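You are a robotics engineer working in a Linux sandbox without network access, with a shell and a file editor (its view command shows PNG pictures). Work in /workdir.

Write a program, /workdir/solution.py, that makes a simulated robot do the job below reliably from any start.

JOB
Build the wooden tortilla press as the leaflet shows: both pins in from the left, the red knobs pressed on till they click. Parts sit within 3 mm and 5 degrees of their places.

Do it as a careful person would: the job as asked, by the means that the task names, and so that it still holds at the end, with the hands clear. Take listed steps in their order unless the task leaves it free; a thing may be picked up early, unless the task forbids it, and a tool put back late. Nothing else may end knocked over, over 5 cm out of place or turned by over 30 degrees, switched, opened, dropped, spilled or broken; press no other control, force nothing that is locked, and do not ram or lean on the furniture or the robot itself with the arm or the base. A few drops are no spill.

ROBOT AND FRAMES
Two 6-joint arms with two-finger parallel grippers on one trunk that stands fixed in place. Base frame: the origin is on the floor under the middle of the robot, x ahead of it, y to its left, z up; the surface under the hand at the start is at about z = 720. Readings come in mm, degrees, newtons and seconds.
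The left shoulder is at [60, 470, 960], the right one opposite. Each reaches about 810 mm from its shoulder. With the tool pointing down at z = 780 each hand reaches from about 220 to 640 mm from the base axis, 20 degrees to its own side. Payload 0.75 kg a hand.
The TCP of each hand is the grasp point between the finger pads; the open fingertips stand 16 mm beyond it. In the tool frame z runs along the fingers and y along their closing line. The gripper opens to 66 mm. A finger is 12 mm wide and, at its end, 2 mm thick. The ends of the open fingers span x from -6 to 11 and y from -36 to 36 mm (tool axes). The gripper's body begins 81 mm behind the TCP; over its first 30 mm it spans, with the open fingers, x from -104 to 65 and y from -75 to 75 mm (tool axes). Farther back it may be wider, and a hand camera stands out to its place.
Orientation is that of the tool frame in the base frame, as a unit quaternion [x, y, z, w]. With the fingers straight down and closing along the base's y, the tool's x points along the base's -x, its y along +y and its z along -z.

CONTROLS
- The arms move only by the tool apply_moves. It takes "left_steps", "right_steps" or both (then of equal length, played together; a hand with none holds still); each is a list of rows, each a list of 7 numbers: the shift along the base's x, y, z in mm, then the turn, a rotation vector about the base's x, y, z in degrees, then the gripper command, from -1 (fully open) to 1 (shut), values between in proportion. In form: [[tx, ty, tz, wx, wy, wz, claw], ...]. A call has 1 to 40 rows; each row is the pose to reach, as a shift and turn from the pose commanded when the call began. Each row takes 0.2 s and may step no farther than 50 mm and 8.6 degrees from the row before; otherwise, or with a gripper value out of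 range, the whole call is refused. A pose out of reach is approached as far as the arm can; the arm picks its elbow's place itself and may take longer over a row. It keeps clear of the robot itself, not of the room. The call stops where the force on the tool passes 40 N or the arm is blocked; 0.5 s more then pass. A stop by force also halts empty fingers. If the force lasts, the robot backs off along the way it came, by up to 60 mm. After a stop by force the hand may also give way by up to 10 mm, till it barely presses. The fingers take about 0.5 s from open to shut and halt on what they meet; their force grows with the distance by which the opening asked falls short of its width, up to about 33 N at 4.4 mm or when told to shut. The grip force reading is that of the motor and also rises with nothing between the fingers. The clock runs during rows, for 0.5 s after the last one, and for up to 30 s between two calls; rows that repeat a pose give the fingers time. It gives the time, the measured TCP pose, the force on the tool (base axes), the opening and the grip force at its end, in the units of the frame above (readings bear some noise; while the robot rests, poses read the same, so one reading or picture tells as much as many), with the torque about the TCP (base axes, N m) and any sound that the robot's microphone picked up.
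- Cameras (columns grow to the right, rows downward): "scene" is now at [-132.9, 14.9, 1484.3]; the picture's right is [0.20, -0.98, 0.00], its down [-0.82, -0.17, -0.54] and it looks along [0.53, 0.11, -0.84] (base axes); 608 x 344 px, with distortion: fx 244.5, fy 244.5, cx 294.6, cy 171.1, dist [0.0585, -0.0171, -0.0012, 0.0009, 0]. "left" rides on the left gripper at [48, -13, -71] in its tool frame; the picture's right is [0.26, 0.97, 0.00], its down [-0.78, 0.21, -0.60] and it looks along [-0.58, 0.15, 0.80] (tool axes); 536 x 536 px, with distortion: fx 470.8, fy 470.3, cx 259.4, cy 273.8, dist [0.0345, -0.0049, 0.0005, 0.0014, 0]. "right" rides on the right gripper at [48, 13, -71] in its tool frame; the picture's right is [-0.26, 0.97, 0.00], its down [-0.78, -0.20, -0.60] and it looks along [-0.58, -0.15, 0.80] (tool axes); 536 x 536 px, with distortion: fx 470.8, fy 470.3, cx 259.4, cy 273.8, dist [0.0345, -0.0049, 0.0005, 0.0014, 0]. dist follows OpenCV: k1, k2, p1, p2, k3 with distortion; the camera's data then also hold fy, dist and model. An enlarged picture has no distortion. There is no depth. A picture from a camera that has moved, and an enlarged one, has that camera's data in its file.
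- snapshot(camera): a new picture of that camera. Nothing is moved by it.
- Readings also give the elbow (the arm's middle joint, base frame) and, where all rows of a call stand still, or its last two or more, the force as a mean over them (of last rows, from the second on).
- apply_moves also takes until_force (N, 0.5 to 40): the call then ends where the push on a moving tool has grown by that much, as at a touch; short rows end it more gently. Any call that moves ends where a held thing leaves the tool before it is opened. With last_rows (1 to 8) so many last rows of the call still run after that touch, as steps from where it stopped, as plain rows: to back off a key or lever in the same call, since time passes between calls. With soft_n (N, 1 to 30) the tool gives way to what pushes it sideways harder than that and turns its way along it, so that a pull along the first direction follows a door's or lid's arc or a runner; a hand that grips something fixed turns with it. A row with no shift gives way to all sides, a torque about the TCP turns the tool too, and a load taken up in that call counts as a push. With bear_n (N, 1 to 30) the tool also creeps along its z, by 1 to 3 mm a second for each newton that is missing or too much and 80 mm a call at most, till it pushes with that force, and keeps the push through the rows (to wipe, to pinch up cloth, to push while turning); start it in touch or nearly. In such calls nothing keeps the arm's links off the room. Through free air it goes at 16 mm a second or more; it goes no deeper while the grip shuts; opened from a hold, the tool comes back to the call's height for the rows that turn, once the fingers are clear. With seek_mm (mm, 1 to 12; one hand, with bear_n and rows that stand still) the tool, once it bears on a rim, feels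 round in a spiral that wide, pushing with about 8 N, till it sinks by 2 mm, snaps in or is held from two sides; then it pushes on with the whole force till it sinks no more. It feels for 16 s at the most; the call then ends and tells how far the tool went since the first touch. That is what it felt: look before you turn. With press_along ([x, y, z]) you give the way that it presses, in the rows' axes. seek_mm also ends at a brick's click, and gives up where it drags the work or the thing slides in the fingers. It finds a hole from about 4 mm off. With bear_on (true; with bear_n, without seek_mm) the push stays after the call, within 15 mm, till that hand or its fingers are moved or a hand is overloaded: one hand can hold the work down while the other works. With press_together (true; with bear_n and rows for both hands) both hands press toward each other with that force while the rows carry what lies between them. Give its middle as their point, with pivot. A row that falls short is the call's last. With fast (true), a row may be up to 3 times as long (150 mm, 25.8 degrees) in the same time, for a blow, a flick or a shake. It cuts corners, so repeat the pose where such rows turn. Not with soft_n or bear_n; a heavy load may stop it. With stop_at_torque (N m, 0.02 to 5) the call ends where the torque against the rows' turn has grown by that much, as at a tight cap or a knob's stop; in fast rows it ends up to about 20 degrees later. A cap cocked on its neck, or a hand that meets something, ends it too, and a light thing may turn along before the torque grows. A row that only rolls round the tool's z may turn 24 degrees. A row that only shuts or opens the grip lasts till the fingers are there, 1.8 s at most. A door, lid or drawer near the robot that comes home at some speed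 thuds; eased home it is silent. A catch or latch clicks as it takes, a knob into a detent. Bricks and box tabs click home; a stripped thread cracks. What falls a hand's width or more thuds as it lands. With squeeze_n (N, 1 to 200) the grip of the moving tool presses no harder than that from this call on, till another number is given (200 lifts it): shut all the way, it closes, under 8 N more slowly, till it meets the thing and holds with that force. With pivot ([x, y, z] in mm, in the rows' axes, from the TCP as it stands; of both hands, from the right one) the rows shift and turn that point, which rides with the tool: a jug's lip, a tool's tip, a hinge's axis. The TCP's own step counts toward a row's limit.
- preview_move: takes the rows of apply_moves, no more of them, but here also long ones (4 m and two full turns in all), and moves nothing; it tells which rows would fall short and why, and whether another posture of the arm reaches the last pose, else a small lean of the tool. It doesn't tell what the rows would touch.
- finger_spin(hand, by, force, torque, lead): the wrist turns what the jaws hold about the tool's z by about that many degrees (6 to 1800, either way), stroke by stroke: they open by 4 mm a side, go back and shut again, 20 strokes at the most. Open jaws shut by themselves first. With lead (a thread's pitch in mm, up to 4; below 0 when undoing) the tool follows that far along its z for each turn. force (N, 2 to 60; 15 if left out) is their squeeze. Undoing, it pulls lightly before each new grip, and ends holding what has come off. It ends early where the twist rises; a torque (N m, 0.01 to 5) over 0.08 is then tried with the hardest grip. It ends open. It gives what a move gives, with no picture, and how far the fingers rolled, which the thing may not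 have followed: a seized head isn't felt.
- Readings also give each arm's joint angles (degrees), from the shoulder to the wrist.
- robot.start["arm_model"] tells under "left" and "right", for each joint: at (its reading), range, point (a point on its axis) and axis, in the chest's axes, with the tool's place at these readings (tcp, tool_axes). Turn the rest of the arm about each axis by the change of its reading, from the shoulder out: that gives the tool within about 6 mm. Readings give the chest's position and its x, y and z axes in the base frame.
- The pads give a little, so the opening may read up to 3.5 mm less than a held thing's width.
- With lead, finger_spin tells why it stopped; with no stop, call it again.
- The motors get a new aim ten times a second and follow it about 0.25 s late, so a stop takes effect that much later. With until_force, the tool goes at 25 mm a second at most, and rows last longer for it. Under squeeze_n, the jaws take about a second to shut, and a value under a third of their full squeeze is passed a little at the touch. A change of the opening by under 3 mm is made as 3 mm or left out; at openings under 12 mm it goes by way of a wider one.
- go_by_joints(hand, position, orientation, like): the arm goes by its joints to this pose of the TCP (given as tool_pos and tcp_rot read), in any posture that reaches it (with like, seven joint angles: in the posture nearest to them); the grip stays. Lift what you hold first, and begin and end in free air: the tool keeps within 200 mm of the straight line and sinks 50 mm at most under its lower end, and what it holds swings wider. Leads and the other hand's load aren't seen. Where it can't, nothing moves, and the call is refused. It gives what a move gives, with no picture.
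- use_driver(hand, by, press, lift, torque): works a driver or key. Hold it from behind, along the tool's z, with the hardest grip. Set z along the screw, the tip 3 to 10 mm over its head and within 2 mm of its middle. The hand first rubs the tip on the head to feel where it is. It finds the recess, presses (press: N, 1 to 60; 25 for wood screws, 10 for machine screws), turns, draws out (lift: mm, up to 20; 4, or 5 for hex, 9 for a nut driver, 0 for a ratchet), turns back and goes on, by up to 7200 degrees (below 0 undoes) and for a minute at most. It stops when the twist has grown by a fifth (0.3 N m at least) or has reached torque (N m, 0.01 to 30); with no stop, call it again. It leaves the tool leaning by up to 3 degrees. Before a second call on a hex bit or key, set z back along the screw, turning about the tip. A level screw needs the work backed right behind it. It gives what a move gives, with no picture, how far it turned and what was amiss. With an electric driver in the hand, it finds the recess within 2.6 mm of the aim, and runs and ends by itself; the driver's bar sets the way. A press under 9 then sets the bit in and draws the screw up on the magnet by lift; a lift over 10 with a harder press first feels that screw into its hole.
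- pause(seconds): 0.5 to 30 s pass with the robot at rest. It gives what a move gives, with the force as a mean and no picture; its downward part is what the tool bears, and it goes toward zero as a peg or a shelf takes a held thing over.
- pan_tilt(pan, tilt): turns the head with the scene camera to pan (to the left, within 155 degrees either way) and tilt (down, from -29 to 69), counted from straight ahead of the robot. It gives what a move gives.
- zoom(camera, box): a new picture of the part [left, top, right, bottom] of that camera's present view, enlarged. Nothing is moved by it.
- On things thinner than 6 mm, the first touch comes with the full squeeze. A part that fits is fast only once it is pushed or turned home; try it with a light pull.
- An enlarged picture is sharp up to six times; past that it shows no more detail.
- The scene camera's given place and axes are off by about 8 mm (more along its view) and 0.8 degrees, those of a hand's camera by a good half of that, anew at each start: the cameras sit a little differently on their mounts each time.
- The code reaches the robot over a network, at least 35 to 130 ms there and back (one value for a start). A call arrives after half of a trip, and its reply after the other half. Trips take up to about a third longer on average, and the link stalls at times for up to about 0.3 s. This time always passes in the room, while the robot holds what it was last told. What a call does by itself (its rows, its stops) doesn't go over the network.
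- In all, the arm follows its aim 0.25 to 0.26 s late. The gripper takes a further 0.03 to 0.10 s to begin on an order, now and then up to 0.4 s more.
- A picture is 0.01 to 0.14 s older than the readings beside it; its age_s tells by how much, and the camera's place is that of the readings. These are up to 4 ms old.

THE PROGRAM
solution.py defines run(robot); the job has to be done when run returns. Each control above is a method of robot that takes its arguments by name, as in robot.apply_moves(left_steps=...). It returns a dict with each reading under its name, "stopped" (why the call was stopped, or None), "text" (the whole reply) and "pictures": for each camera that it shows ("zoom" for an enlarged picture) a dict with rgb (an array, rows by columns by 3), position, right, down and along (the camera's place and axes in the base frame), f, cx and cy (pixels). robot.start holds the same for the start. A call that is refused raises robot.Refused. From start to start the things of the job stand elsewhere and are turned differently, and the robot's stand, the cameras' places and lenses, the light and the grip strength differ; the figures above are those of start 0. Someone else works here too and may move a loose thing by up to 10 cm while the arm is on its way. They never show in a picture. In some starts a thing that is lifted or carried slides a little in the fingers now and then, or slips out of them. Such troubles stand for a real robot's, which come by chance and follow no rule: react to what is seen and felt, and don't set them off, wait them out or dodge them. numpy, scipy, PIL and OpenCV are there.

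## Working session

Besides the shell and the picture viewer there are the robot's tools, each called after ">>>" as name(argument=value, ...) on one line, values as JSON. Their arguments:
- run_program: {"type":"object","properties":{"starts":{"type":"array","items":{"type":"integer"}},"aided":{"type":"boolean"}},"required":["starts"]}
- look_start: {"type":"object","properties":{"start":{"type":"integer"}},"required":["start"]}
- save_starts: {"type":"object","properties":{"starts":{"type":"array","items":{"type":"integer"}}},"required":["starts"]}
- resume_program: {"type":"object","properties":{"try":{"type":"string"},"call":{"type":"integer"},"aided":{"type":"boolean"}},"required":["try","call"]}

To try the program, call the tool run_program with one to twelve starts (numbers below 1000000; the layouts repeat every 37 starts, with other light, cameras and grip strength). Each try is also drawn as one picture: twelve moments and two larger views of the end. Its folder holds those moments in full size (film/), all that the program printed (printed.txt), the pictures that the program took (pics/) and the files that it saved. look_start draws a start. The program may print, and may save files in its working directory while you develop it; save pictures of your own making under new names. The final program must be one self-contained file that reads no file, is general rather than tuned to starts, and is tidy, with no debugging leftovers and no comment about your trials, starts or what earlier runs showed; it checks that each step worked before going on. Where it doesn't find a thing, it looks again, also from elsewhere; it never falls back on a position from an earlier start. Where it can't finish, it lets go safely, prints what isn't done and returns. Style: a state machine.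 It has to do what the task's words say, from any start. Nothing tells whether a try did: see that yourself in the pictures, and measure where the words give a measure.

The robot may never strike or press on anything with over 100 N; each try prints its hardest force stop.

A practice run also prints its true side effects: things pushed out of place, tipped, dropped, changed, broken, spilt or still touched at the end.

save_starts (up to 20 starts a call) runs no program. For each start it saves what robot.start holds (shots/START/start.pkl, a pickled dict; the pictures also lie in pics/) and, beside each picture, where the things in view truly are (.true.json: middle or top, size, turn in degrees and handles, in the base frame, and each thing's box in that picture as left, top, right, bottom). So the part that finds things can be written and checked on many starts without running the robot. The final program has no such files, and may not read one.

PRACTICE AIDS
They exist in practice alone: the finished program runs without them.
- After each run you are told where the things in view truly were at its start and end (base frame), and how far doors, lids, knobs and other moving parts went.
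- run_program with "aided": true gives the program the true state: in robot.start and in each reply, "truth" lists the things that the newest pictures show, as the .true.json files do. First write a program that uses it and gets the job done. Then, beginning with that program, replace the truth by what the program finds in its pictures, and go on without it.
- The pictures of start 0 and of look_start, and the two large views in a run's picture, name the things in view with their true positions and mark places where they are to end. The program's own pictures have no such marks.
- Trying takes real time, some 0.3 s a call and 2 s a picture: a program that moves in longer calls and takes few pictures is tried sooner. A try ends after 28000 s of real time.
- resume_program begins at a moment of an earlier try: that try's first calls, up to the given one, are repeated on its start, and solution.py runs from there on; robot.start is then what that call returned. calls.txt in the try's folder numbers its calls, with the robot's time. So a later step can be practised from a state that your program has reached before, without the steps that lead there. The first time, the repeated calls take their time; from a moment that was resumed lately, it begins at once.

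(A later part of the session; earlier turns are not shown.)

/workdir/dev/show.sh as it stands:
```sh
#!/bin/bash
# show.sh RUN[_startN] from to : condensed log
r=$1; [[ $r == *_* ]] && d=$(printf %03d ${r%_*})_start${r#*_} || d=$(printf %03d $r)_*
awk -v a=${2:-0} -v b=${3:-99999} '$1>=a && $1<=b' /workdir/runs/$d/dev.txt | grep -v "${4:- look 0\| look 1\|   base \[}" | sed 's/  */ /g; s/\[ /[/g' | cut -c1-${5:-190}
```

```bash
cd /workdir; dev/show.sh 26_3 0 700 " look 0\| look 1\|   base \[\|settle\|travel\|grip\|press\|watch" 170 | grep -v "===== next_step" | head -90
```

```text
 0 0 ===== survey right hinge block 1 cpu 1
 21 45 ===== draw_base right hinge block 1 cpu 23
 39 74 ===== draw_base right hinge block 2 cpu 25
 61 106 ===== draw_base right hinge block 3 cpu 27
 61 106 truth-belief base [-3.6 -0.3 -0.5]
 61 106 ===== pick right hinge block 1 cpu 27
 61 106 plan block [672.5 347.7 756.5] left cost 0.9+0.6 z [0.47, 0.2, -0.86] open 46 tip [0. -4. 21.1]
 70 126 ===== mate right hinge block 1 cpu 31
 96 154 released [99.5 -31.6 0.6] [0.4 -0.3 -0.2]
 96 154 placed right hinge block [99.5 -31.6 0.6] [0.4 -0.3 -0.2] misfit [0.6 0.4 0.6]
 96 154 truth-belief base [-3.7 -0.4 -0.1] block [-4.2 -1.1 -0.1]
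 96 154 ===== pick left hinge block 1 cpu 34
 96 154 plan block [573. 305.9 756.6] left cost 0.1+2.4 z [0.26, 0.0, -0.97] open 36 tip [0.4 0. 26.6]
 107 174 ===== mate left hinge block 1 cpu 36
 132 197 released [99.1 31.5 1.4] [0.1 -1.2 0.2]
 132 197 placed left hinge block [99.1 31.5 1.4] [0.1 -1.2 0.2] misfit [1.4 0.6 1.2]
 132 197 truth-belief base [-4.8 -0.4 -0. ] block [-4.9 -0.3 1.5] block [-3.7 -0.3 0.7]
 132 197 ===== pick right lever post 1 cpu 40
 132 197 plan post [438.6 305.9 775. ] left cost 0.2+0.0 z [-0.0, -0.0, -1.0] open 46 tip [0. -0. 41.]
 140 215 ===== mate right lever post 1 cpu 43
 161 236 released [-100.6 -27. 1. ] [-0.2 0.3 -0.4]
 161 236 placed right lever post [-100.6 -27. 1. ] [-0.2 0.3 -0.4] misfit [1. 0.8 0.5]
 161 236 truth-belief base [-4.2 -0.5 0.1] block [-3.1 -0.6 -0.1] post [-3.9 -0.3 -0.7]
 161 236 ===== pick left lever post 1 cpu 46
 161 236 plan post [504.6 305.9 774.8] left cost 0.2+0.0 z [0.0, 0.0, -1.0] open 46 tip [0. -0. 41.]
 169 252 ===== mate left lever post 1 cpu 48
 193 275 released [-100.3 27.1 0.2] [-0.5 0.1 0.2]
 193 275 placed left lever post [-100.3 27.1 0.2] [-0.5 0.1 0.2] misfit [0.2 0.6 0.5]
 193 275 truth-belief base [-3.8 -0.4 0.1] post [-3.7 -0.3 -0.3] post [-3.6 -0.5 0.2]
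 193 275 ===== pick lid 1 cpu 51
 193 275 plan lid [539. -319.7 752.6] right cost 0.2+1.9 z [0.26, -0.01, -0.97] open 54 tip [-10.6 0. 27.6]
 202 295 ===== mate lid 1 cpu 53
 289 399 released [15.4 0.1 1.3] [0. -0.1 0. ]
 289 399 placed lid [15.4 0.1 1.3] [0. -0.1 0. ] misfit [-0.4 0.3 0.1]
 289 399 truth-belief base [-3.8 -0.6 2.3] post [-4.5 0.3 1.1] lid [-5.1 -0.3 2.2]
 289 399 ===== pick hinge pin 1 cpu 61
 296 409 plan pin [575. 195. 742.5] left cost 1.2+1.9 z [0.18, -0.52, -0.84] open 36 tip [0. 7.2 -1.3]
 310 440 ===== mate hinge pin 1 cpu 71
 367 501 released [99. 43.9 28.4] [-0.2 -0. 0.1]
 368 504 placed hinge pin [99. 43.9 28.4] [-0.2 -0. 0.1] misfit [1.4 0.2 0.2]
 368 504 truth-belief base [-5.6 0.6 2.4] lid [-5.7 -1. 2.4] pin [-6.3 -0.1 1. ]
 368 504 ===== pick hinge knob 1 cpu 79
 368 504 plan knob [500.9 -124. 740.6] right cost 1.2+1.9 z [-0.0, 0.24, -0.97] open 36 tip [0. -9.6 1.4]
 377 528 ===== mate hinge knob 1 cpu 84
 419 569 SOUND heard: snap
 425 573 released [99. -42.7 28.2] [0.3 -0.2 -0.3]
 430 579 placed hinge knob [98.9 -43.9 28.1] [0.4 0.1 -0.8] misfit [-0.4 0.2 0.9]
 430 579 truth-belief base [-5.8 -0.5 2.6] pin [-5.2 0.3 1.3] knob [-6. -1.4 1.7]
 430 579 plan bar [534.8 446.2 732.6] left cost 0.3+1.9 z [-0.01, -0.16, -0.99] open 46 tip [0. 0. 1.5]
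 462 624 released [-11.3 0.7 45.7] [0.1 0.2 0.5]
 462 624 truth-belief base [-5.5 -0.4 2.1] knob [-5.5 -1.4 1.7] bar [-5.8 -1. 2.2]
 462 624 ===== pick lever 1 cpu 102
 462 624 plan lever [541.7 -183.8 737.9] right cost 2.3+1.1 z [-0.01, -0.02, -1.0] open 38 tip [0. 0. 5.5]
 466 640 ===== pick lever 2 cpu 107
 466 640 plan lever [554.1 -265.3 738. ] right cost 1.8+1.1 z [0.02, -0.01, -1.0] open 38 tip [0. 0. 5.5]
 478 662 ===== mate lever 1 cpu 109
 512 694 TROUBLE the right arm cannot reach along its line
 513 698 truth-belief base [-5.8 -1.3 1.7] knob [-5.5 -1. 1. ] bar [-5.9 -1. 1.8]
 513 698 ===== pick lever 3 cpu 113
 513 698 plan lever [369.3 8.9 825.6] right cost 1.4+0.6 z [0.11, -0.0, -0.99] open 38 tip [0. 0. 8.]
 520 707 ===== mate lever 2 cpu 114
 555 737 TROUBLE a pose is out of the right arm's reach
 556 740 truth-belief base [-5.4 -1. 1.4] knob [-5.1 -0.6 0.9] bar [-5.7 -1.1 1.4]
 556 740 ===== pick lever 4 cpu 117
 556 740 plan lever [372.7 9.8 825.9] right cost 1.6+1.1 z [0.11, -0.0, -0.99] open 38 tip [0. 0. 5.5]
 567 755 ===== mate lever 3 cpu 118
 607 790 released [1.2 -0.8 66. ] [0. -0. -0.3]
 607 790 placed lever [1.2 -0.8 66. ] [0. -0. -0.3] misfit [0.3 0.4 0.3]
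 607 790 truth-belief base [-5.3 0. 1.5] bar [-5.6 -1.7 0.9] lever [-5.4 1.2 -0. ]
 607 790 ===== pick lever pin 1 cpu 123
 613 798 ! plan no grasp suits the pin
 613 798 TROUBLE no grasp suits the pin
 613 798 placed lever [1.1 -0.2 65.9] [-0. -0. 0.1] misfit [0.3 0.5 0.1]
 613 798 truth-belief base [-4.8 -0.4 1.7] bar [-5.3 -1.8 1.1] lever [-5.2 0.3 0.3]
 613 798 ===== pick lever pin 2 cpu 151
 613 798 ! plan no grasp suits the pin
 613 798 TROUBLE no grasp suits the pin
 613 798 placed lever [1.1 -0.2 65.9] [-0. -0. 0.1] misfit [0.3 0.5 0.1]
 613 798 truth-belief base [-4.8 -0.4 1.7] bar [-5.3 -1.8 1.1] lever [-5.2 0.3 0.3]
 613 798 ===== pick lever pin 3 cpu 179
 613 798 ! plan no grasp suits the pin
 613 798 TROUBLE no grasp suits the pin
 613 798 placed lever [1.1 -0.2 65.9] [-0. -0. 0.1] misfit [0.3 0.5 0.1]
 613 798 truth-belief base [-4.8 -0.4 1.7] bar [-5.3 -1.8 1.1] lever [-5.2 0.3 0.3]
 613 798 ===== pick lever pin 4 cpu 206
 613 798 ! plan no grasp suits the pin
 613 798 TROUBLE no grasp suits the pin
 613 798 placed lever [1.1 -0.2 65.9] [-0. -0. 0.1] misfit [0.3 0.5 0.1]
 613 798 truth-belief base [-4.8 -0.4 1.7] bar [-5.3 -1.8 1.1] lever [-5.2 0.3 0.3]
 613 798 ===== pick lever pin 5 cpu 229
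```

```bash
cd /workdir; n=$(grep "===== mate lever 1" runs/026_start3/dev.txt | awk '{print $1}'); dev/show.sh 26_3 $n 700 " look 0\| look 1\|   base \[\|placed" 170 | head -70
```

```text
 478 662 ===== mate lever 1 cpu 109
 480 662 watch True nose [174.6 -282.2 -56.9] ang 8.2 sd [0.4 0.2 0.6 0.4 0.3 0.2] F [-2.8 -0.8 -9.3] gap 23.2
 481 667 travel r [363.5 8.9 873.7] miss 0.5 0.1 q [59. 44. 54. -4. 79. -117.]
 481 667 settle r 0 calls miss [-0.1 -0.1 -0.5] ang 0.1 F [3. 4.2 3.6]
 483 667 watch True nose [-0.5 0.5 54. ] ang 1.6 sd [0.3 0.3 0.4 0.5 0.3 0.2] F [3. 4.2 3.6] gap 23.2
 485 671 settle r 2 calls miss [0. -0.1 0.1] ang 0.5 F [16. 26.2 -1.9]
 487 671 watch True nose [-0.4 0.4 32.3] ang 0.6 sd [0.3 0.2 0.3 0.4 0.2 0.1] F [16. 26.2 -1.9] gap 23.2
 490 675 settle r 3 calls miss [0.3 0.6 -1.6] ang 0.5 F [2.6 4.4 -0.2]
 491 676 press 1 calls r miss [-0.2 -0.5 2. ] F [-15.5 -24.8 -1.9]
 492 677 press 1 calls r miss [0.4 2. 2.3] F [15.7 27.6 -1.9]
 493 679 press 1 calls r miss [0.1 -0. 2.2] F [-14.2 -24.6 -2.4]
 495 679 watch True nose [-0.5 -0.4 17.9] ang 0.4 sd [0.3 0.3 0.4 0.4 0.3 0.2] F [-14.2 -24.6 -2.4] gap 23.2
 497 682 settle r 2 calls miss [0.2 -0.5 0.2] ang 0.5 F [-15.5 -25.4 -1.8]
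 498 683 press 1 calls r miss [0.4 0.7 2.2] F [-15. -23.2 -0.4]
 499 684 press 1 calls r miss [0.1 1.6 2.5] F [15.4 26.5 -2.6]
 500 686 press 1 calls r miss [-0.5 -0.3 2.8] F [-15.1 -23.4 -0.6]
 502 686 watch True nose [0.2 -0.2 2.4] ang 0.5 sd [0.3 0.3 0.4 0.4 0.3 0.2] F [-15.1 -23.4 -0.6] gap 23.2
 504 688 settle r 2 calls miss [-0.5 -0.6 0.2] ang 0.4 F [-6.4 -10.6 0.6]
 507 692 press 3 calls r miss [-1.9 0.2 -0.8] F [-5.4 -12.1 7.4]
 509 692 watch True nose [1.7 0.2 0.1] ang 0.6 sd [0.3 0.3 0.4 0.4 0.3 0.2] F [-5.4 -12.1 7.4] gap 23.2
 510 694 grip r 38 -> 38.4
 512 694 ! settle the right arm cannot reach along its line
 512 694 TROUBLE the right arm cannot reach along its line
 513 698 ===== next_step lever 1 cpu 112
 513 698 truth-belief base [-5.8 -1.3 1.7] knob [-5.5 -1. 1. ] bar [-5.9 -1. 1.8]
 513 698 ===== pick lever 3 cpu 113
 513 698 plan lever [369.3 8.9 825.6] right cost 1.4+0.6 z [0.11, -0.0, -0.99] open 38 tip [0. 0. 8.]
 514 699 travel r [366.8 8. 853.8] miss 1.8 0.1 q [59. 46. 54. -5. 79. -117.]
 516 699 settle r 0 calls miss [-0.4 1.1 -1.3] ang 0.4 F [15.4 25.4 -0.4]
 518 703 settle r 1 calls miss [0.1 0.8 0.3] ang 0.2 F [-7.7 -15. 2.9]
 519 704 grip r 0 -> 23.2
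 520 707 ===== mate lever 2 cpu 114
 522 707 watch True nose [3.9 -1.8 41.3] ang 0.9 sd [0.4 0.3 0.5 0.6 0.3 0.2] F [0. -0.1 -9.7] gap 23.2
 523 708 travel r [364.2 9.3 868.2] miss 0.5 0.2 q [60. 46. 52. -6. 82. -116.]
 523 708 settle r 0 calls miss [-0.4 0.1 -0.1] ang 0.2 F [-1.2 -4. -9.3]
 525 708 watch True nose [0.2 -0.3 52.4] ang 0.2 sd [0.4 0.3 0.5 0.6 0.3 0.2] F [-1.2 -4. -9.3] gap 23.2
 527 712 settle r 2 calls miss [-0.4 0.2 0.9] ang 0.1 F [6.6 9.3 -5.4]
 529 712 watch True nose [0.3 -0.2 31. ] ang 0.2 sd [0.3 0.2 0.4 0.5 0.2 0.1] F [6.6 9.3 -5.4] gap 23.2
 529 712 settle r 0 calls miss [-0.4 0.2 1. ] ang 0.2 F [6.6 9.3 -5.4]
 530 714 press 1 calls r miss [-0.7 -1. -0.7] F [-13.1 -23.9 0.5]
 532 716 press 2 calls r miss [-0.5 1. 3.4] F [-1.1 -3.2 4.8]
 534 716 watch True nose [1.1 0.2 20. ] ang 2.1 sd [0.6 0.3 0.9 0.5 0.6 0.2] F [-1.1 -3.2 4.8] gap 23.2
 537 720 settle r 3 calls miss [0.2 -0.1 0. ] ang 0.3 F [9.7 16.6 0.2]
 538 722 press 1 calls r miss [0.2 0. 1.6] F [-13.2 -22.4 -1.2]
 539 723 press 1 calls r miss [0.8 -0. 0.3] F [-8.1 -11.2 2.7]
 542 727 press 3 calls r miss [-1. -1.1 -1.3] F [-1.3 -1.7 7.5]
 544 727 watch True nose [-1.9 0.5 15.6] ang 5.5 sd [0.7 0.3 0.8 0.5 0.5 0.2] F [-1.3 -1.7 7.5] gap 23.2
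 546 730 settle r 2 calls miss [-0.4 -0.5 -0.4] ang 0.4 F [2.4 4.1 3.9]
 550 735 press 4 calls r miss [-0.8 -0.4 -0.8] F [-8.3 -17.2 7. ]
 552 735 watch True nose [3.8 0.5 1.4] ang 0.5 sd [0.6 0.3 0.8 0.5 0.5 0.2] F [-8.3 -17.2 7. ] gap 23.2
 553 737 grip r 38 -> 38.4
 555 737 ! settle a pose is out of the right arm's reach
 555 737 TROUBLE a pose is out of the right arm's reach
 556 740 ===== next_step lever 2 cpu 117
 556 740 truth-belief base [-5.4 -1. 1.4] knob [-5.1 -0.6 0.9] bar [-5.7 -1.1 1.4]
 556 740 ===== pick lever 4 cpu 117
 556 740 plan lever [372.7 9.8 825.9] right cost 1.6+1.1 z [0.11, -0.0, -0.99] open 38 tip [0. 0. 5.5]
 557 742 travel r [368.4 9.5 853.6] miss 1.9 0.5 q [59. 47. 52. -5. 80. -118.]
 559 742 settle r 0 calls miss [1. 0.2 1.4] ang 0.6 F [-15.4 -24.3 -2.8]
 565 751 settle r 5 calls miss [0.1 -0.2 0. ] ang 0.1 F [6.9 12.1 -5.2]
 566 753 grip r 0 -> 23.2
 567 755 ===== mate lever 3 cpu 118
 569 755 watch True nose [8.3 -0.3 37.5] ang 0.8 sd [0.3 0.3 0.3 0.5 0.2 0.2] F [-2.7 -3.6 -9.1] gap 23.2
 570 757 travel r [364.2 10.8 874.3] miss 3.5 0.3 q [59. 46. 51. -5. 82. -116.]
 571 758 settle r 1 calls miss [1. 1.9 0.9] ang 0.6 F [15.3 28.5 -0.8]
 573 758 watch True nose [-1.1 -1.9 51.6] ang 0.7 sd [0.3 0.3 0.3 0.5 0.3 0.2] F [15.3 28.5 -0.8] gap 23.2
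 576 762 settle r 3 calls miss [-0.2 0.8 0.2] ang 0.2 F [15.3 26.5 -2.4]
 578 762 watch True nose [-0. -0.8 31.5] ang 0.2 sd [0.2 0.2 0.3 0.4 0.2 0.1] F [15.3 26.5 -2.4] gap 23.2
 582 768 settle r 4 calls miss [-0.3 0. 0.3] ang 0.3 F [-8.6 -16.4 -0.6]
 583 769 press 1 calls r miss [-0.6 -0.4 1.6] F [-14.4 -21.6 -1.1]
```

```bash
cd /workdir; dev/show.sh 26_3 21 61 " look 0\| look 1\|placed" 150 | head -40;  dev/show.sh 26_3 202 290 " look 0\| look 1\|placed\|   base" 150 | head -70; cat dev/pl3.py
```

```text
 21 45 ===== draw_base right hinge block 1 cpu 23
 22 55 travel l [426.9 35.4 791.8] miss 1.5 0.1 q [48. 49. 61. 5. 65. -45.]
 22 55 settle l 0 calls miss [-0.9 0.8 1. ] ang 0.1 F [-3.4 3.6 3.5]
 24 55 base [0. -0.2 28.1] [-0. -0. 0.] ends [[-119.9, -0.2, 0.0], [120.1, -0.1, 0.2]]
 25 57 settle l 1 calls miss [0.6 -0.8 -0.7] ang 0.3 F [3.2 -3.5 4.9]
 27 57 base [0.1 -0.2 28.1] [-0. -0. 0.] ends [[-119.9, -0.2, -0.0], [120.1, -0.1, 0.2]]
 30 62 settle l 3 calls miss [0.2 0.4 0.6] ang 0.4 F [-5.9 8.1 -4.2]
 31 64 press 1 calls l miss [-0.6 1. 0.9] F [-16.5 16.3 3.6]
 32 65 grip l 0 -> 12.6
 34 68 press 2 calls l miss [1.4 -0.5 8. ] F [14.6 -18.4 -12.8]
 35 70 press 1 calls l miss [0.1 0.8 -1.8] F [-16.9 19. 3. ]
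 36 71 grip l 21.5 -> 21.6
 39 74 base [0.4 -0.5 28.5] [0.1 -0.3 0.3] ends [[-119.5, -1.0, -0.1], [120.5, 0.1, 1.1]]
 39 74 ===== draw_base right hinge block 2 cpu 25
 40 76 travel l [427.4 35.3 792.7] miss 1.8 0.2 q [48. 49. 61. 6. 65. -45.]
 41 77 settle l 1 calls miss [0.6 0.1 0.7] ang 0.3 F [17.5 -19.1 -5.3]
 43 77 base [0.4 -0.5 28.6] [0.2 -0.3 0.3] ends [[-119.5, -1.0, 0.0], [120.5, 0.1, 1.3]]
 46 81 settle l 3 calls miss [0.5 -0.3 1.3] ang 0.3 F [-4.3 4.9 2.6]
 48 81 base [0.4 -0.6 28.7] [0.1 -0.3 0.2] ends [[-119.5, -1.0, 0.0], [120.5, 0.0, 1.4]]
 49 83 settle l 1 calls miss [0.6 -0.2 -0.4] ang 0.3 F [-12.9 14.2 4.3]
 50 85 press 1 calls l miss [0.8 -1. 2. ] F [-6.3 6.6 4.8]
 51 86 grip l 0 -> 12.6
 53 90 press 2 calls l miss [0.2 0.3 3. ] F [13.9 -15. -14. ]
 57 102 press 3 calls l miss [2.2 3. -2.3] F [-2. -2.5 7. ]
 58 103 grip l 21.5 -> 21.3
 61 106 base [-164.9 -2.1 32.6] [0. -6.6 1.3] ends [[-280.9, -4.7, -8.9], [-42.5, 0.5, 18.5]]
 61 106 ===== draw_base right hinge block 3 cpu 27
 61 106 ===== next_step right hinge block 1 cpu 27
 61 106 truth-belief base [-3.6 -0.3 -0.5]
 61 106 ===== pick right hinge block 1 cpu 27
 61 106 plan block [672.5 347.7 756.5] left cost 0.9+0.6 z [0.47, 0.2, -0.86] open 46 tip [0. -4. 21.1]
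 202 295 ===== mate lid 1 cpu 53
 204 295 watch True nose [136.8 -334.3 -33.9] ang 6.9 sd [0.5 0.4 0.8 0.2 0.2 0.1] F [0.1 -0.5 -13.1] gap 39.8
 205 301 travel r [376. 9.4 883.3] miss 3.4 0.3 q [62. 41. 60. -17. 72. 68.]
 206 302 settle r 1 calls miss [1.9 -0. 4.3] ang 0.5 F [-4. -4.6 -12. ]
 208 302 watch True nose [10. 0.9 90.9] ang 0.7 sd [1. 0.5 1.1 0.3 0.4 0.2] F [-4. -4.6 -12. ] gap 39.8
 209 304 settle r 1 calls miss [0.5 -0.4 1.2] ang 0.4 F [3.1 4.3 3.2]
 211 304 watch True nose [-2.7 -0.8 45.7] ang 1.8 sd [1. 0.3 0.5 0.2 0.2 0.1] F [3.1 4.3 3.2] gap 39.8
 214 309 settle r 3 calls miss [0.3 -0.2 0.6] ang 0.6 F [12.9 24.6 -8.5]
 215 310 press 1 calls r miss [0.2 0.7 1.4] F [-12.5 -22.9 -2.5]
 217 312 press 2 calls r miss [0.5 -0.5 0.6] F [-7.7 -11. 2.8]
 219 315 press 2 calls r miss [1.4 -0.2 1.2] F [-6.8 -9.4 2.4]
 221 318 press 2 calls r miss [2.2 -0.1 3.3] F [-12.4 -20.9 0.7]
 223 318 watch True nose [4.8 -0. 33.3] ang 3.5 sd [2.6 0.8 1. 0.7 0.7 1. ] F [-12.4 -20.9 0.7] gap 39.8
 226 323 settle r 3 calls miss [-0.1 -0.5 -0.4] ang 0.6 F [8.1 15.2 -2.7]
 227 324 press 1 calls r miss [-0.4 0.9 0.9] F [-11. -17.9 -1.8]
 228 325 press 1 calls r miss [0.6 0.6 0.4] F [-11.5 -22.7 -2.6]
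 230 325 watch True nose [-2.1 -1.1 30.6] ang 6.4 sd [2.1 0.9 0.8 0.7 0.6 0.8] F [-11.5 -22.7 -2.6] gap 39.8
 233 330 settle r 3 calls miss [0.5 0.5 1.3] ang 0.3 F [3.5 7.2 1.8]
 235 332 press 2 calls r miss [0.3 -0.2 0.3] F [-9.3 -14.9 1.8]
 238 336 press 3 calls r miss [0.2 -1.6 -2.8] F [-4.3 -4. 8.9]
 240 339 press 2 calls r miss [0.3 -1.8 -6.7] F [-5.5 -6.9 8.1]
 242 339 watch True nose [0.6 1.6 16.7] ang 3.1 sd [2. 0.9 0.9 0.7 0.6 0.8] F [-5.5 -6.9 8.1] gap 39.8
 246 344 press 3 calls r miss [1.1 0.7 -0.6] F [-8.3 -12.9 5.3]
 248 347 press 2 calls r miss [1. -1.5 -5.7] F [-16.6 -23.8 6.8]
 250 347 watch True nose [-0.9 1.7 15.2] ang 2.6 sd [0.7 0.6 0.7 0.3 0.4 0.2] F [-16.6 -23.8 6.8] gap 39.8
 255 360 press 3 calls r miss [1.4 -1.5 -2.2] F [-14.3 -19.8 4.2]
 257 363 press 2 calls r miss [1.2 -2.4 -5.2] F [-7.1 -8.4 7.8]
 259 363 watch True nose [-0.3 2.6 16.5] ang 3.4 sd [0.9 0.5 0.7 0.3 0.4 0.3] F [-7.1 -8.4 7.8] gap 39.8
 263 375 press 2 calls r miss [0.2 0.1 -0.3] F [-14.8 -23.2 0.7]
 265 375 watch True nose [-1.7 0.4 10.5] ang 3.1 sd [0.8 0.5 0.6 0.3 0.3 0.3] F [-14.8 -23.2 0.7] gap 39.8
 268 379 settle r 3 calls miss [-0.6 0.6 -0.7] ang 0.5 F [-7.1 -11.6 -2.2]
 271 382 press 3 calls r miss [-0.4 -0. -0. ] F [-15.6 -21.5 3. ]
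 273 382 watch True nose [-0.5 -0.1 1. ] ang 0.7 sd [0.8 0.5 0.6 0.3 0.3 0.3] F [-15.6 -21.5 3. ] gap 39.8
 274 384 grip r 54 -> 53.8
 279 390 settle r 3 calls miss [-0. 0.4 0.4] ang 0.6 F [-10.8 -19. 3. ]
 280 391 grip r 0 -> 39.8
 283 395 settle r 3 calls miss [1. -0.8 0.2] ang 0.2 F [-4.3 -5.3 -3.2]
 284 396 grip r 54 -> 53.8
 289 399 released [15.4 0.1 1.3] [0. -0.1 0. ]
 289 399 ===== next_step lid 1 cpu 61
 289 399 truth-belief base [-3.8 -0.6 2.3] post [-4.5 0.3 1.1] lid [-5.1 -0.3 2.2]
 289 399 ===== pick hinge pin 1 cpu 61
from fake import *
job=setup(int(sys.argv[1]))
for step in STEPS[:-1]:
    part=[p for p in job.bench.parts if p.kind==step.kind and p not in job.placed.values()]
    part=min(part,key=lambda p:p.at[0])
    job.belief.put(part,job.base,job.seat(step),spread(.3,.3)); job.placed[step]=part
STEPS[:]=STEPS[-1:]
src=open('pl1.py').read(); src=src[src.index('    for step in STEPS'):]
exec('if 1:\n'+src)
```

```bash
cd /workdir; wc -l src/*.py; ls dev runs; cat dev/build.sh dev/fresh.sh dev/res.sh dev/cfg.py
```

```text
   148 src/a_geometry.py
   240 src/b_shapes.py
   344 src/c_vision.py
    79 src/d_search.py
   452 src/e_robot.py
   176 src/f_bench.py
   183 src/g_grasps.py
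   702 src/h_job.py
    64 src/z_dev.py
  2388 total
dev:
a1.py
a2.py
ba.py
build.sh
cfg.py
crops.py
e1.py
e2.py
e3.py
e4.py
ed.py
f1.py
f2.pkl
f2.py
f3.pkl
f3.py
fake.py
fnd.py
fresh.sh
k1.py
kin.py
lg.py
meas.py
mv.py
off.py
p1.py
p2.py
pl1.py
pl2.py
pl3.py
pl4.py
plot.py
q1.py
q2.py
q3.py
relook.py
res.sh
s12.py
s13.py
shape.py
show.sh
sol.py
t_bar.py
t_inn.py
t_ret.py
t_ret2.py
tc.py
tc2.py
x1.py
x2.py
x3.py
x4.py

runs:
002_start1
003_start1
004_start1
005_start1
006_start12
007_start2
008_start1
009_start1
010_start1
011_start1
012_start1
013_start1
014_start1
015_start1
016_start1
017_start1
018_start1
019_start1
020_start1
021_start1
022_start1
023_start1
024_start1
025_start1
026_start2
026_start3
#!/bin/bash
# build.sh extra.py : sections + harness + an experiment
cd /workdir; cat src/[a-y]_*.py src/z_dev.py "$@" > solution.py; python3 -m py_compile solution.py && wc -l solution.py
#!/bin/bash
cd /workdir; echo "_CFG['stop'] = lambda s, name: s.attempts.get((s.state, s.step), 0) > 4 and name not in ('next_step','return_base')" > dev/cfg.py; dev/build.sh dev/x4.py dev/cfg.py
#!/bin/bash
# res.sh RUN CALL_STATE [stop-expression] [fix-body]
cd /workdir; r=$1; [[ $r == *_* ]] && d=$(printf %03d ${r%_*})_start${r#*_} || d=$(printf %03d $r)_*; f=$(ls /workdir/runs/$d/st/state$2*.pkl | head -1); echo $f
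cat > dev/cfg.py <<EOT
_CFG['stop'] = lambda s, name: (s.attempts.get((s.state, s.step), 0) > 3 and name not in ('next_step', 'return_base')) or (${3:-False})
_CFG['resume'] = '$f'
def _fix(job):
    ${4:-pass}
_CFG['fix'] = _fix
EOT
dev/build.sh dev/x4.py dev/cfg.py
_CFG['stop'] = lambda s, name: s.attempts.get((s.state, s.step), 0) > 4 and name not in ('next_step','return_base')
```

```bash
cd /workdir; cat src/a_geometry.py src/b_shapes.py
```

```text
"""Builds the wooden tortilla press.

Every part has an edge model that is fitted to the pictures of the head and hand cameras. One Kalman filter
holds the poses of the parts together with the errors of the arms and cameras, so each picture also calibrates
the robot. The far end of the base is beyond a square grasp, so the base is drawn out of its brackets for the
work and slid home afterwards. The job itself is the state machine in the class Job.

Lengths are in mm, angles in degrees, and poses are 4 x 4 matrices.
"""
import enum
import functools
import itertools
from typing import NamedTuple

import cv2
import numpy as np
from scipy.spatial.transform import Rotation

# ------------------------------------------------------------------------------------------------ poses

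X, Y, Z = AXES = np.eye(3)
DEGREE = np.pi / 180


def pose(at=(0, 0, 0), turn=(0, 0, 0)):
    """The pose with this origin and this rotation vector."""
    T = np.eye(4)
    T[:3, :3] = cv2.Rodrigues(np.asarray(turn, float) * DEGREE)[0]
    T[:3, 3] = at
    return T


def turned(*turns):
    """The rotation made of these rotation vectors, each in the axes that the ones before it leave."""
    T = np.eye(4)
    for turn in turns:
        T = T @ pose(turn=turn)
    return T


def inv(T):
    back = np.eye(4)
    back[:3, :3] = T[:3, :3].T
    back[:3, 3] = -T[:3, 3] @ T[:3, :3]
    return back


def carry(T, points):
    return np.asarray(points, float) @ T[:3, :3].T + T[:3, 3]


def shifted(T, by):
    moved = T.copy()
    moved[:3, 3] += by
    return moved


def turn_of(T):
    return Rotation.from_matrix(T[:3, :3]).as_rotvec() / DEGREE


def length(v):
    return np.sqrt(np.sum(np.square(v), axis=-1))


def unit(v):
    return v / (length(v)[..., None] + 1e-12)


def apart(A, B):
    """Distance and angle between two poses."""
    return length(A[:3, 3] - B[:3, 3]), length(turn_of(inv(A) @ B))


def blend(A, B, share):
    T = A @ pose(turn=share * turn_of(inv(A) @ B))
    T[:3, 3] += share * (B[:3, 3] - A[:3, 3])
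    return T


def twist_map(T):
    """Maps a small shift and turn in the axes of T to a twist (mm, rad) about the world's origin."""
    R = T[:3, :3]
    return np.block([[R, np.cross(T[:3, 3], R.T).T * DEGREE], [np.zeros((3, 3)), R * DEGREE]])


# ------------------------------------------------------------------------------------------------ arm kinematics

SIDES = {"left": 1, "right": -1}
UPPER_ARM, ELBOW_SET, FOREARM, HAND = 305.9, 78.77, 300.0, 199.7
JOINT_LOW = np.array([-175, -104, 2, -175, -105, -175])
JOINT_HIGH = np.array([175, 70, 178, 175, 126, 175])
FLANGE = pose(turn=90 * Y)


def shoulder(side):
    return np.array([60.0, 470.0 * side, 960.0])


def links(side, q):
    """The frames of the six joints, the joints' axes and the tool's pose."""
    steps = ((shoulder(side), -side * Z, q[0]), (0 * X, Y, q[1] - ELBOW_SET), (UPPER_ARM * X, Y, q[2] + ELBOW_SET - 90),
             (FOREARM * X, -side * X, q[3]), (0 * X, Y, q[4]), (0 * X, -side * X, q[5]))
    T, frames, axes = np.eye(4), [], []
    for at, axis, angle in steps:
        T = T @ pose(at, axis * angle)
        frames.append(T)
        axes.append(T[:3, :3] @ axis)
    return np.array(frames), np.array(axes), T @ pose(HAND * X) @ FLANGE


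def forward(side, q):
    return links(side, q)[2]


def jacobian(side, q, point):
    """The shift (mm) of a point that rides on the tool, and the tool's turn, for each degree of each joint."""
    frames, axes, _ = links(side, q)
    return np.vstack([np.cross(axes, point - frames[:, :3, 3]).T * DEGREE, axes.T])


def wrist_reach(side, T):
    return length(T[:3, 3] - HAND * T[:3, 2] - shoulder(side))


def inverse(side, T, like=None):
    """Joint angles for a tool pose, with the wrist bent down or as in `like`; None if it is out of reach."""
    wrist = T[:3, 3] - HAND * T[:3, 2] - shoulder(side)
    span = length(wrist)
    if not 100 < span < UPPER_ARM + FOREARM - 0.01:
        return None
    heading = np.arctan2(wrist[1], wrist[0]) / DEGREE
    rise = (np.arcsin(wrist[2] / span) + np.arccos((UPPER_ARM**2 + span**2 - FOREARM**2) / (2 * UPPER_ARM * span))) / DEGREE
    bend = 180 - np.arccos((UPPER_ARM**2 + FOREARM**2 - span**2) / (2 * UPPER_ARM * FOREARM)) / DEGREE
    M = turned(heading * Z, (bend - rise) * Y)[:3, :3].T @ T[:3, :3] @ FLANGE[:3, :3].T
    roll, pitch, spin = np.array([np.arctan2(M[1, 0], -M[2, 0]), np.arccos(np.clip(M[0, 0], -1, 1)),
                                  np.arctan2(M[0, 1], M[0, 2])]) / DEGREE
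    q = np.array([-side * heading, ELBOW_SET - rise, 90 - ELBOW_SET + bend, -side * roll, pitch, -side * spin])
    if like is None:
        return q
    postures = [q, q * [1, 1, 1, 1, -1, 1] + [0, 0, 0, 180, 0, 180]]
    return min((like + (p - like + 180) % 360 - 180 for p in postures), key=lambda p: np.abs(p - like).sum())


def pointing(heading, lean, roll=0):
    """The tool's rotation with the fingers leaning from straight down toward a heading."""
    return turned(heading * Z, (180 - lean) * Y, roll * Z)


# ------------------------------------------------------------------------------------------------ shapes

class Shape:
    """Samples along a thing's edges, and the convex solids that it is made of.

    A sample has a point, a tangent, the normals of the two faces that meet there and a rounding radius. Samples
    without normals lie on a cylinder's axis and stand for its outline. Drawn lines are samples marked as ridges.
    """

    def __init__(self, step=2.0):
        self.step, self.rows, self.solids, self.corners = step, [], [], []

    def line(self, a, b, face1=0 * X, face2=0 * X, radius=0.0):
        a, b = np.array(a, float), np.array(b, float)
        count = max(2, int(round(length(b - a) / self.step)))
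        for share in (np.arange(count) + 0.5) / count:
            self.rows.append([*(a + share * (b - a)), *unit(b - a), *face1, *face2, radius, 0])
        return self

    def solid(self, corners, normals, radius=0.0):
        corners, normals = np.array(corners, float), unit(np.array(normals, float))
        centre = corners.mean(axis=0)
        self.corners += list(corners)
        self.solids.append((normals, (corners @ normals.T).max(axis=0), centre, length(corners - centre).max(), radius))
        return self

    def bulk(self, low, high, radius=0.0):
        """A box that hides and obstructs, but whose edges are not looked for."""
        return self.solid(list(itertools.product(*zip(low, high))), [*AXES, *-AXES], radius)

    def box(self, low, high, radius=0.0, without=()):
        """A box; `without` names faces, as their normals, whose edges are left out."""
        bounds = {-1: np.array(low, float) + radius, 1: np.array(high, float) - radius}
        for a, u, v in itertools.product(range(3), (-1, 1), (-1, 1)):
            b, c = (a + 1) % 3, (a + 2) % 3
            if not any(u * face[b] > 0 or v * face[c] > 0 for face in without):
                ends = np.zeros((2, 3))
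                ends[:, a], ends[:, b], ends[:, c] = (low[a] + 1, high[a] - 1), bounds[u][b], bounds[v][c]
                self.line(*ends, u * AXES[b], v * AXES[c], radius)
        return self.bulk(low, high, radius)

    def rectangle(self, centre, half1, half2, normal):
        corners = [np.add(centre, u * half1 + v * half2) for u, v in ((-1, -1), (1, -1), (1, 1), (-1, 1))]
        for a, b in zip(corners, corners[1:] + corners[:1]):
            self.line(a, b, normal, normal)
        return self

    def ring(self, centre, normal, radius, rim=False, ridge=False):
        across = np.roll(np.abs(normal), 1)
        count = int(2 * np.pi * radius / (self.step if rim or ridge else 1.0))
        for angle in (np.arange(count) + 0.5) * 2 * np.pi / count:
            out = across * np.cos(angle) + np.cross(normal, across) * np.sin(angle)
            self.rows.append([*np.add(centre, radius * out), *np.cross(normal, out), *normal, *(out if rim else normal), 0, ridge])
        return self

    def cylinder(self, a, b, radius, rims=(True, True)):
        a, b = np.array(a, float), np.array(b, float)
        axis = unit(b - a).round()
        self.line(a, b, radius=radius).line(b, a, radius=radius)
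        for end, normal, wanted in zip((a, b), (-axis, axis), rims):
            if wanted:
                self.ring(end, normal, radius, rim=True)
        across, angles = np.roll(np.abs(axis), 1), np.arange(12) * np.pi / 6
        around = np.outer(np.cos(angles), across) + np.outer(np.sin(angles), np.cross(axis, across))
        return self.solid([*(a + radius * around), *(b + radius * around)], [*around, axis, -axis], 0.1 * radius)

    def wedge(self, tip, root):
        """The solid between two quadrangles, with its edges at the tip and along the sides."""
        tip, root = np.array(tip, float), np.array(root, float)
        corners = np.vstack([tip, root])
        faces = unit(np.cross(np.roll(tip, -1, axis=0) - tip, root - tip))
        faces *= np.sign(np.sum(faces * (tip - corners.mean(axis=0)), axis=1))[:, None]
        for i in range(4):
            self.line(tip[i], root[i], faces[i - 1], faces[i]).line(tip[i], tip[(i + 1) % 4], faces[i], Z)
        return self.solid(corners, [*faces, Z, -Z])

    def finish(self):
        rows = np.array(self.rows, float).reshape(-1, 14)
        self.points, self.tangents, self.face1, self.face2 = np.split(rows[:, :12], 4, axis=1)
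        self.radii, self.ridges = rows[:, 12], rows[:, 13] > 0
        self.outward = self.face1 + self.face2
        self.skin = np.vstack([(self.points + unit(self.outward) * self.radii[:, None])[::2], self.corners])
        self.middle = (self.skin.min(axis=0) + self.skin.max(axis=0)) / 2
        self.size = length(self.skin - self.middle).max()
        return self

    def contour(self, eye):
        """Where the edges appear from a viewpoint, and which of them face it."""
        sight = unit(eye - self.points)
        facing1, facing2 = np.sum(sight * self.face1, axis=1), np.sum(sight * self.face2, axis=1)
        offset = unit(np.cross(self.tangents, sight))
        offset *= np.where(np.sum(offset * self.outward, axis=1) < 0, -1, 1)[:, None]
        inner = (facing1 > 0) & (facing2 > 0)
        offset[inner] = unit(self.outward[inner])
        return self.points + offset * self.radii[:, None], ~self.outward.any(axis=1) | (np.maximum(facing1, facing2) > 0.1)

    def hides(self, eye, points, margin=0.0):
        """Which points are hidden from the viewpoint by the solids, grown by a margin."""
        hidden, rays = np.zeros(len(points), bool), eye - points
        for normals, bounds, centre, size, radius in self.solids:
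            share = np.clip(np.sum((centre - points) * rays, axis=1) / np.sum(rays * rays, axis=1), 0, 1)
            near = np.flatnonzero(length(points + share[:, None] * rays - centre) < size + margin)
            if len(near):
                rate = rays[near] @ normals.T
                rate[np.abs(rate) < 1e-9] = 1e-9
                cross = (bounds + margin - 0.1 - 0.45 * radius - points[near] @ normals.T) / rate
                hidden[near] |= np.where(rate > 0, cross, 1).min(axis=1).clip(max=1) > np.where(rate < 0, cross, 0).max(axis=1).clip(min=0)
        return hidden

    def cast(self, origins, rays):
        """How far along each ray the first solid begins."""
        origins, rays = np.broadcast_arrays(origins, rays)
        depth = np.full(len(rays), np.inf)
        for normals, bounds, centre, size, _ in self.solids:
            near = np.flatnonzero(length(np.cross(rays, centre - origins)) < size)
            rate = rays[near] @ normals.T
            rate[np.abs(rate) < 1e-9] = 1e-9
            cross = (bounds - origins[near] @ normals.T) / rate
            enter, leave = np.where(rate < 0, cross, -np.inf).max(axis=1), np.where(rate > 0, cross, np.inf).min(axis=1)
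            hit = (enter < leave) & (enter > 0)
            depth[near[hit]] = np.minimum(depth[near[hit]], enter[hit])
        return depth

    def gap(self, points):
        """About how far the nearest of the points is from the solids; below zero if it is inside."""
        if not len(points):
            return np.inf
        return min((points @ normals.T - bounds).max(axis=1).min() for normals, bounds, *_ in self.solids)


# The board's origin lies on its top under the middle of the base, and the base's in the middle of its own top.
TABLE_Z, BOARD_THICKNESS, BASE_THICKNESS, BRACKET_HEIGHT, TENON = 720.0, 9.0, 28.0, 8.0, 14.0
FAR_MORTISE, NEAR_MORTISE = np.array([100.0, 31.5, 0.0]), np.array([-100.0, 27.5, 0.0])
BLOCK_HOLE, POST_HOLE, LID_HOLE, LEVER_HOLE = 28.2 * Z, 64.5 * Z, np.array([84.2, 0, 28.2]), -101.0 * X
PIN_LENGTH, PIN_HEAD, KNOB_LENGTH = 98.0, 14.0, 19.0
FINGERTIP, WIDE_OPEN = np.array([2.8, 0.0, 16.0]), 66.0
STOCK = {"lid": [(0.7, -330.3, 0)], "lever": [(1, -195, 12)], "knob": [(40, -125.5, 14), (-40, -125.5, 14)],
         "bar": [], "post": [(-100, 295, 14), (-34, 295, 14)], "block": [(34, 295, 14), (100, 295, 14)],
         "pin": [(40, 226, 16), (-40, 226, 16)]}


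def board_shape():
    shape = Shape(5.0).box((-135, -430, -BOARD_THICKNESS), (135, 430, 0), without=[-Z])
    shape.box((-125, 273, 0), (125, 317, 12), without=[-Z])
    shape.bulk((-420, -700, -60), (330, 700, -BOARD_THICKNESS))
    shape.step = 3.0
    for sx, sy in itertools.product((-1, 1), (-1, 1)):
        for x, y in ((121, 56), (91, 86)):
            low, high = np.sort([[sx * x, sy * y, 0], [sx * 131, sy * 96, BRACKET_HEIGHT]], axis=0)
            shape.box(low, high, without=[-Z])
    for x, y, z in STOCK["pin"]:
        for dx, dy in itertools.product((-8.5, 8.5), (-16, -76)):
            shape.bulk((x + dx - 3, y + dy - 3, 0), (x + dx + 3, y + dy + 3, z))
    for x, y, z in STOCK["knob"]:
        for low, high, top in ((-12, -8.2, 6.8), (-8.2, 8.2, 3), (8.2, 12, 6.8)):
            shape.bulk((x + low, y - 21, 0), (x + high, y + 1.5, top))
    return shape


def base_shape():
    shape = Shape(3.0).box((-120, -85, -BASE_THICKNESS), (120, 85, 0), without=[-Z])
    shape.rectangle((-120.2, 0, -13.6), 60 * Y, 2.9 * Z, -X)
    shape.ring(0.3 * Z, Z, 62, ridge=True).ring(0.3 * Z, Z, 36, ridge=True)
    shape.step = 1.5
    for side in (-1, 1):
        shape.rectangle(FAR_MORTISE * (1, side, 1), 11.5 * X, 6.5 * Y, Z)
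        shape.rectangle(NEAR_MORTISE * (1, side, 1), 7.5 * X, 10.5 * Y, Z)
    return shape


def upright_shape(half, height, hole, tenon):
    """A hinge block or lever post, with the origin in the middle of its shoulder."""
    shape = Shape().box((-16, -half, 0), (16, half, height), 1.2)
    shape.box((-tenon[0], -tenon[1], 1.5 - TENON), (*tenon, 0), without=[Z, -Z])
    shape.rectangle(-TENON * Z, (tenon[0] - 1.5) * X, (tenon[1] - 1.5) * Y, -Z)
    return shape.ring(hole + half * Y, Y, 5.7).ring(hole - half * Y, -Y, 5.7)


def lid_shape():
    shape = Shape(3.0).box((-97.5, -85, 0), (66.6, 85, 17.6), 1.7).box((-89.4, -20, 17.6), (97.7, 20, 37.8), 1.7)
    for x in (-60, 10):
        shape.cylinder((x, 0, 37.8), (x, 0, 47), 3.75, (True, False))
    return shape.ring(LID_HOLE + 20 * Y, Y, 5.5).ring(LID_HOLE - 20 * Y, -Y, 5.5)


def lever_shape():
    shape = Shape(3.0).box((-115, -12, -12), (49.3, 12, 12), 1.9).box((49.3, -12, -12), (115, 12, 12), 5.0, without=[-X])
    return shape.ring(LEVER_HOLE + 12 * Y, Y, 6).ring(LEVER_HOLE - 12 * Y, -Y, 6)


def bar_shape():
    shape = Shape().box((-52, -16, -7), (52, 16, 7), 1.2)
    for x, side in itertools.product((-35, 35), (-1, 1)):
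        shape.ring((x, 0, 7 * side), side * Z, 4.55)
    return shape


def pin_shape():
    """The origin is under the head, and the tip points along -y."""
    shape = Shape(1.5).cylinder(0 * Y, PIN_HEAD * Y, 11).cylinder(-86 * Y, 0 * Y, 5, (False, False))
    return shape.cylinder(-95 * Y, -88 * Y, 3, (False, False)).bulk((-1.5, -PIN_LENGTH, -1.5), (1.5, -95, 1.5))


def knob_shape():
    """The origin is in the mouth of the hole, which faces +y."""
    shape = Shape(1.5).cylinder(-16 * Y, 0 * Y, 11).ring(-KNOB_LENGTH * Y, -Y, 8, rim=True).ring(0 * Y, Y, 4.1)
    return shape.bulk((-5.5, -KNOB_LENGTH, -5.5), (5.5, -16, 5.5))


def finger_section(back):
    """The corners of the finger on the tool's +y side, this far back from its tip, with the jaws shut."""
    low, high, inner, outer = -2.1 - 0.348 * back, 7.7 + 0.215 * back, 0.09 * back, 2.2 + 0.4 * back
    return [(x, y, FINGERTIP[2] - back) for x, y in ((low, inner), (high, inner), (high, outer), (low, outer))]


def knuckle_shape():
    shape = Shape(8.0).wedge(finger_section(50), [(-34, 6, -62), (30, 6, -62), (30, 33, -62), (-34, 33, -62)])
    return shape.box((-34, 6, -81), (30, 33, -62))


def palm_shape(side):
    """The gripper's rail, its motor and wrist, the hand camera and the block opposite it."""
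    shape = Shape(12.0).box((-30, -75, -111), (30, 75, -81)).box((-35, -30, -225), (35, 30, -111))
    shape.box((47, -13 * side - 12, -105), (72, -13 * side + 12, -73)).box((-104, -25, -160), (-35, 25, -105))
    return shape


SHAPES = {name: shape.finish() for name, shape in {
    "board": board_shape(), "base": base_shape(), "block": upright_shape(11, 44.2, BLOCK_HOLE, (11, 6)),
    "post": upright_shape(15, 80.2, POST_HOLE, (7, 10)), "lid": lid_shape(), "lever": lever_shape(), "bar": bar_shape(),
    "pin": pin_shape(), "knob": knob_shape(),
    "finger": Shape().wedge(finger_section(0), finger_section(50)), "knuckle": knuckle_shape(),
    "left": palm_shape(1), "right": palm_shape(-1), "forearm": Shape(15.0).box((-FOREARM, -35, -35), (0, 35, 35)),
    "platform": Shape(15.0).box((-60, -620, 775), (180, 620, 838), without=[-X, -Z]),
    "screen": Shape().bulk((-400, -200, -100), (400, 8, 400)),
    "shirt": Shape(15.0).box((-110, -650, -9), (110, -450, 70)),
    "leaflet": Shape(12.0).wedge([(265, -190, 260), (275, -190, 260), (275, 190, 260), (265, 190, 260)],
                                 [(170, -190, -9), (370, -190, -9), (370, 190, -9), (170, 190, -9)])}.items()}
```

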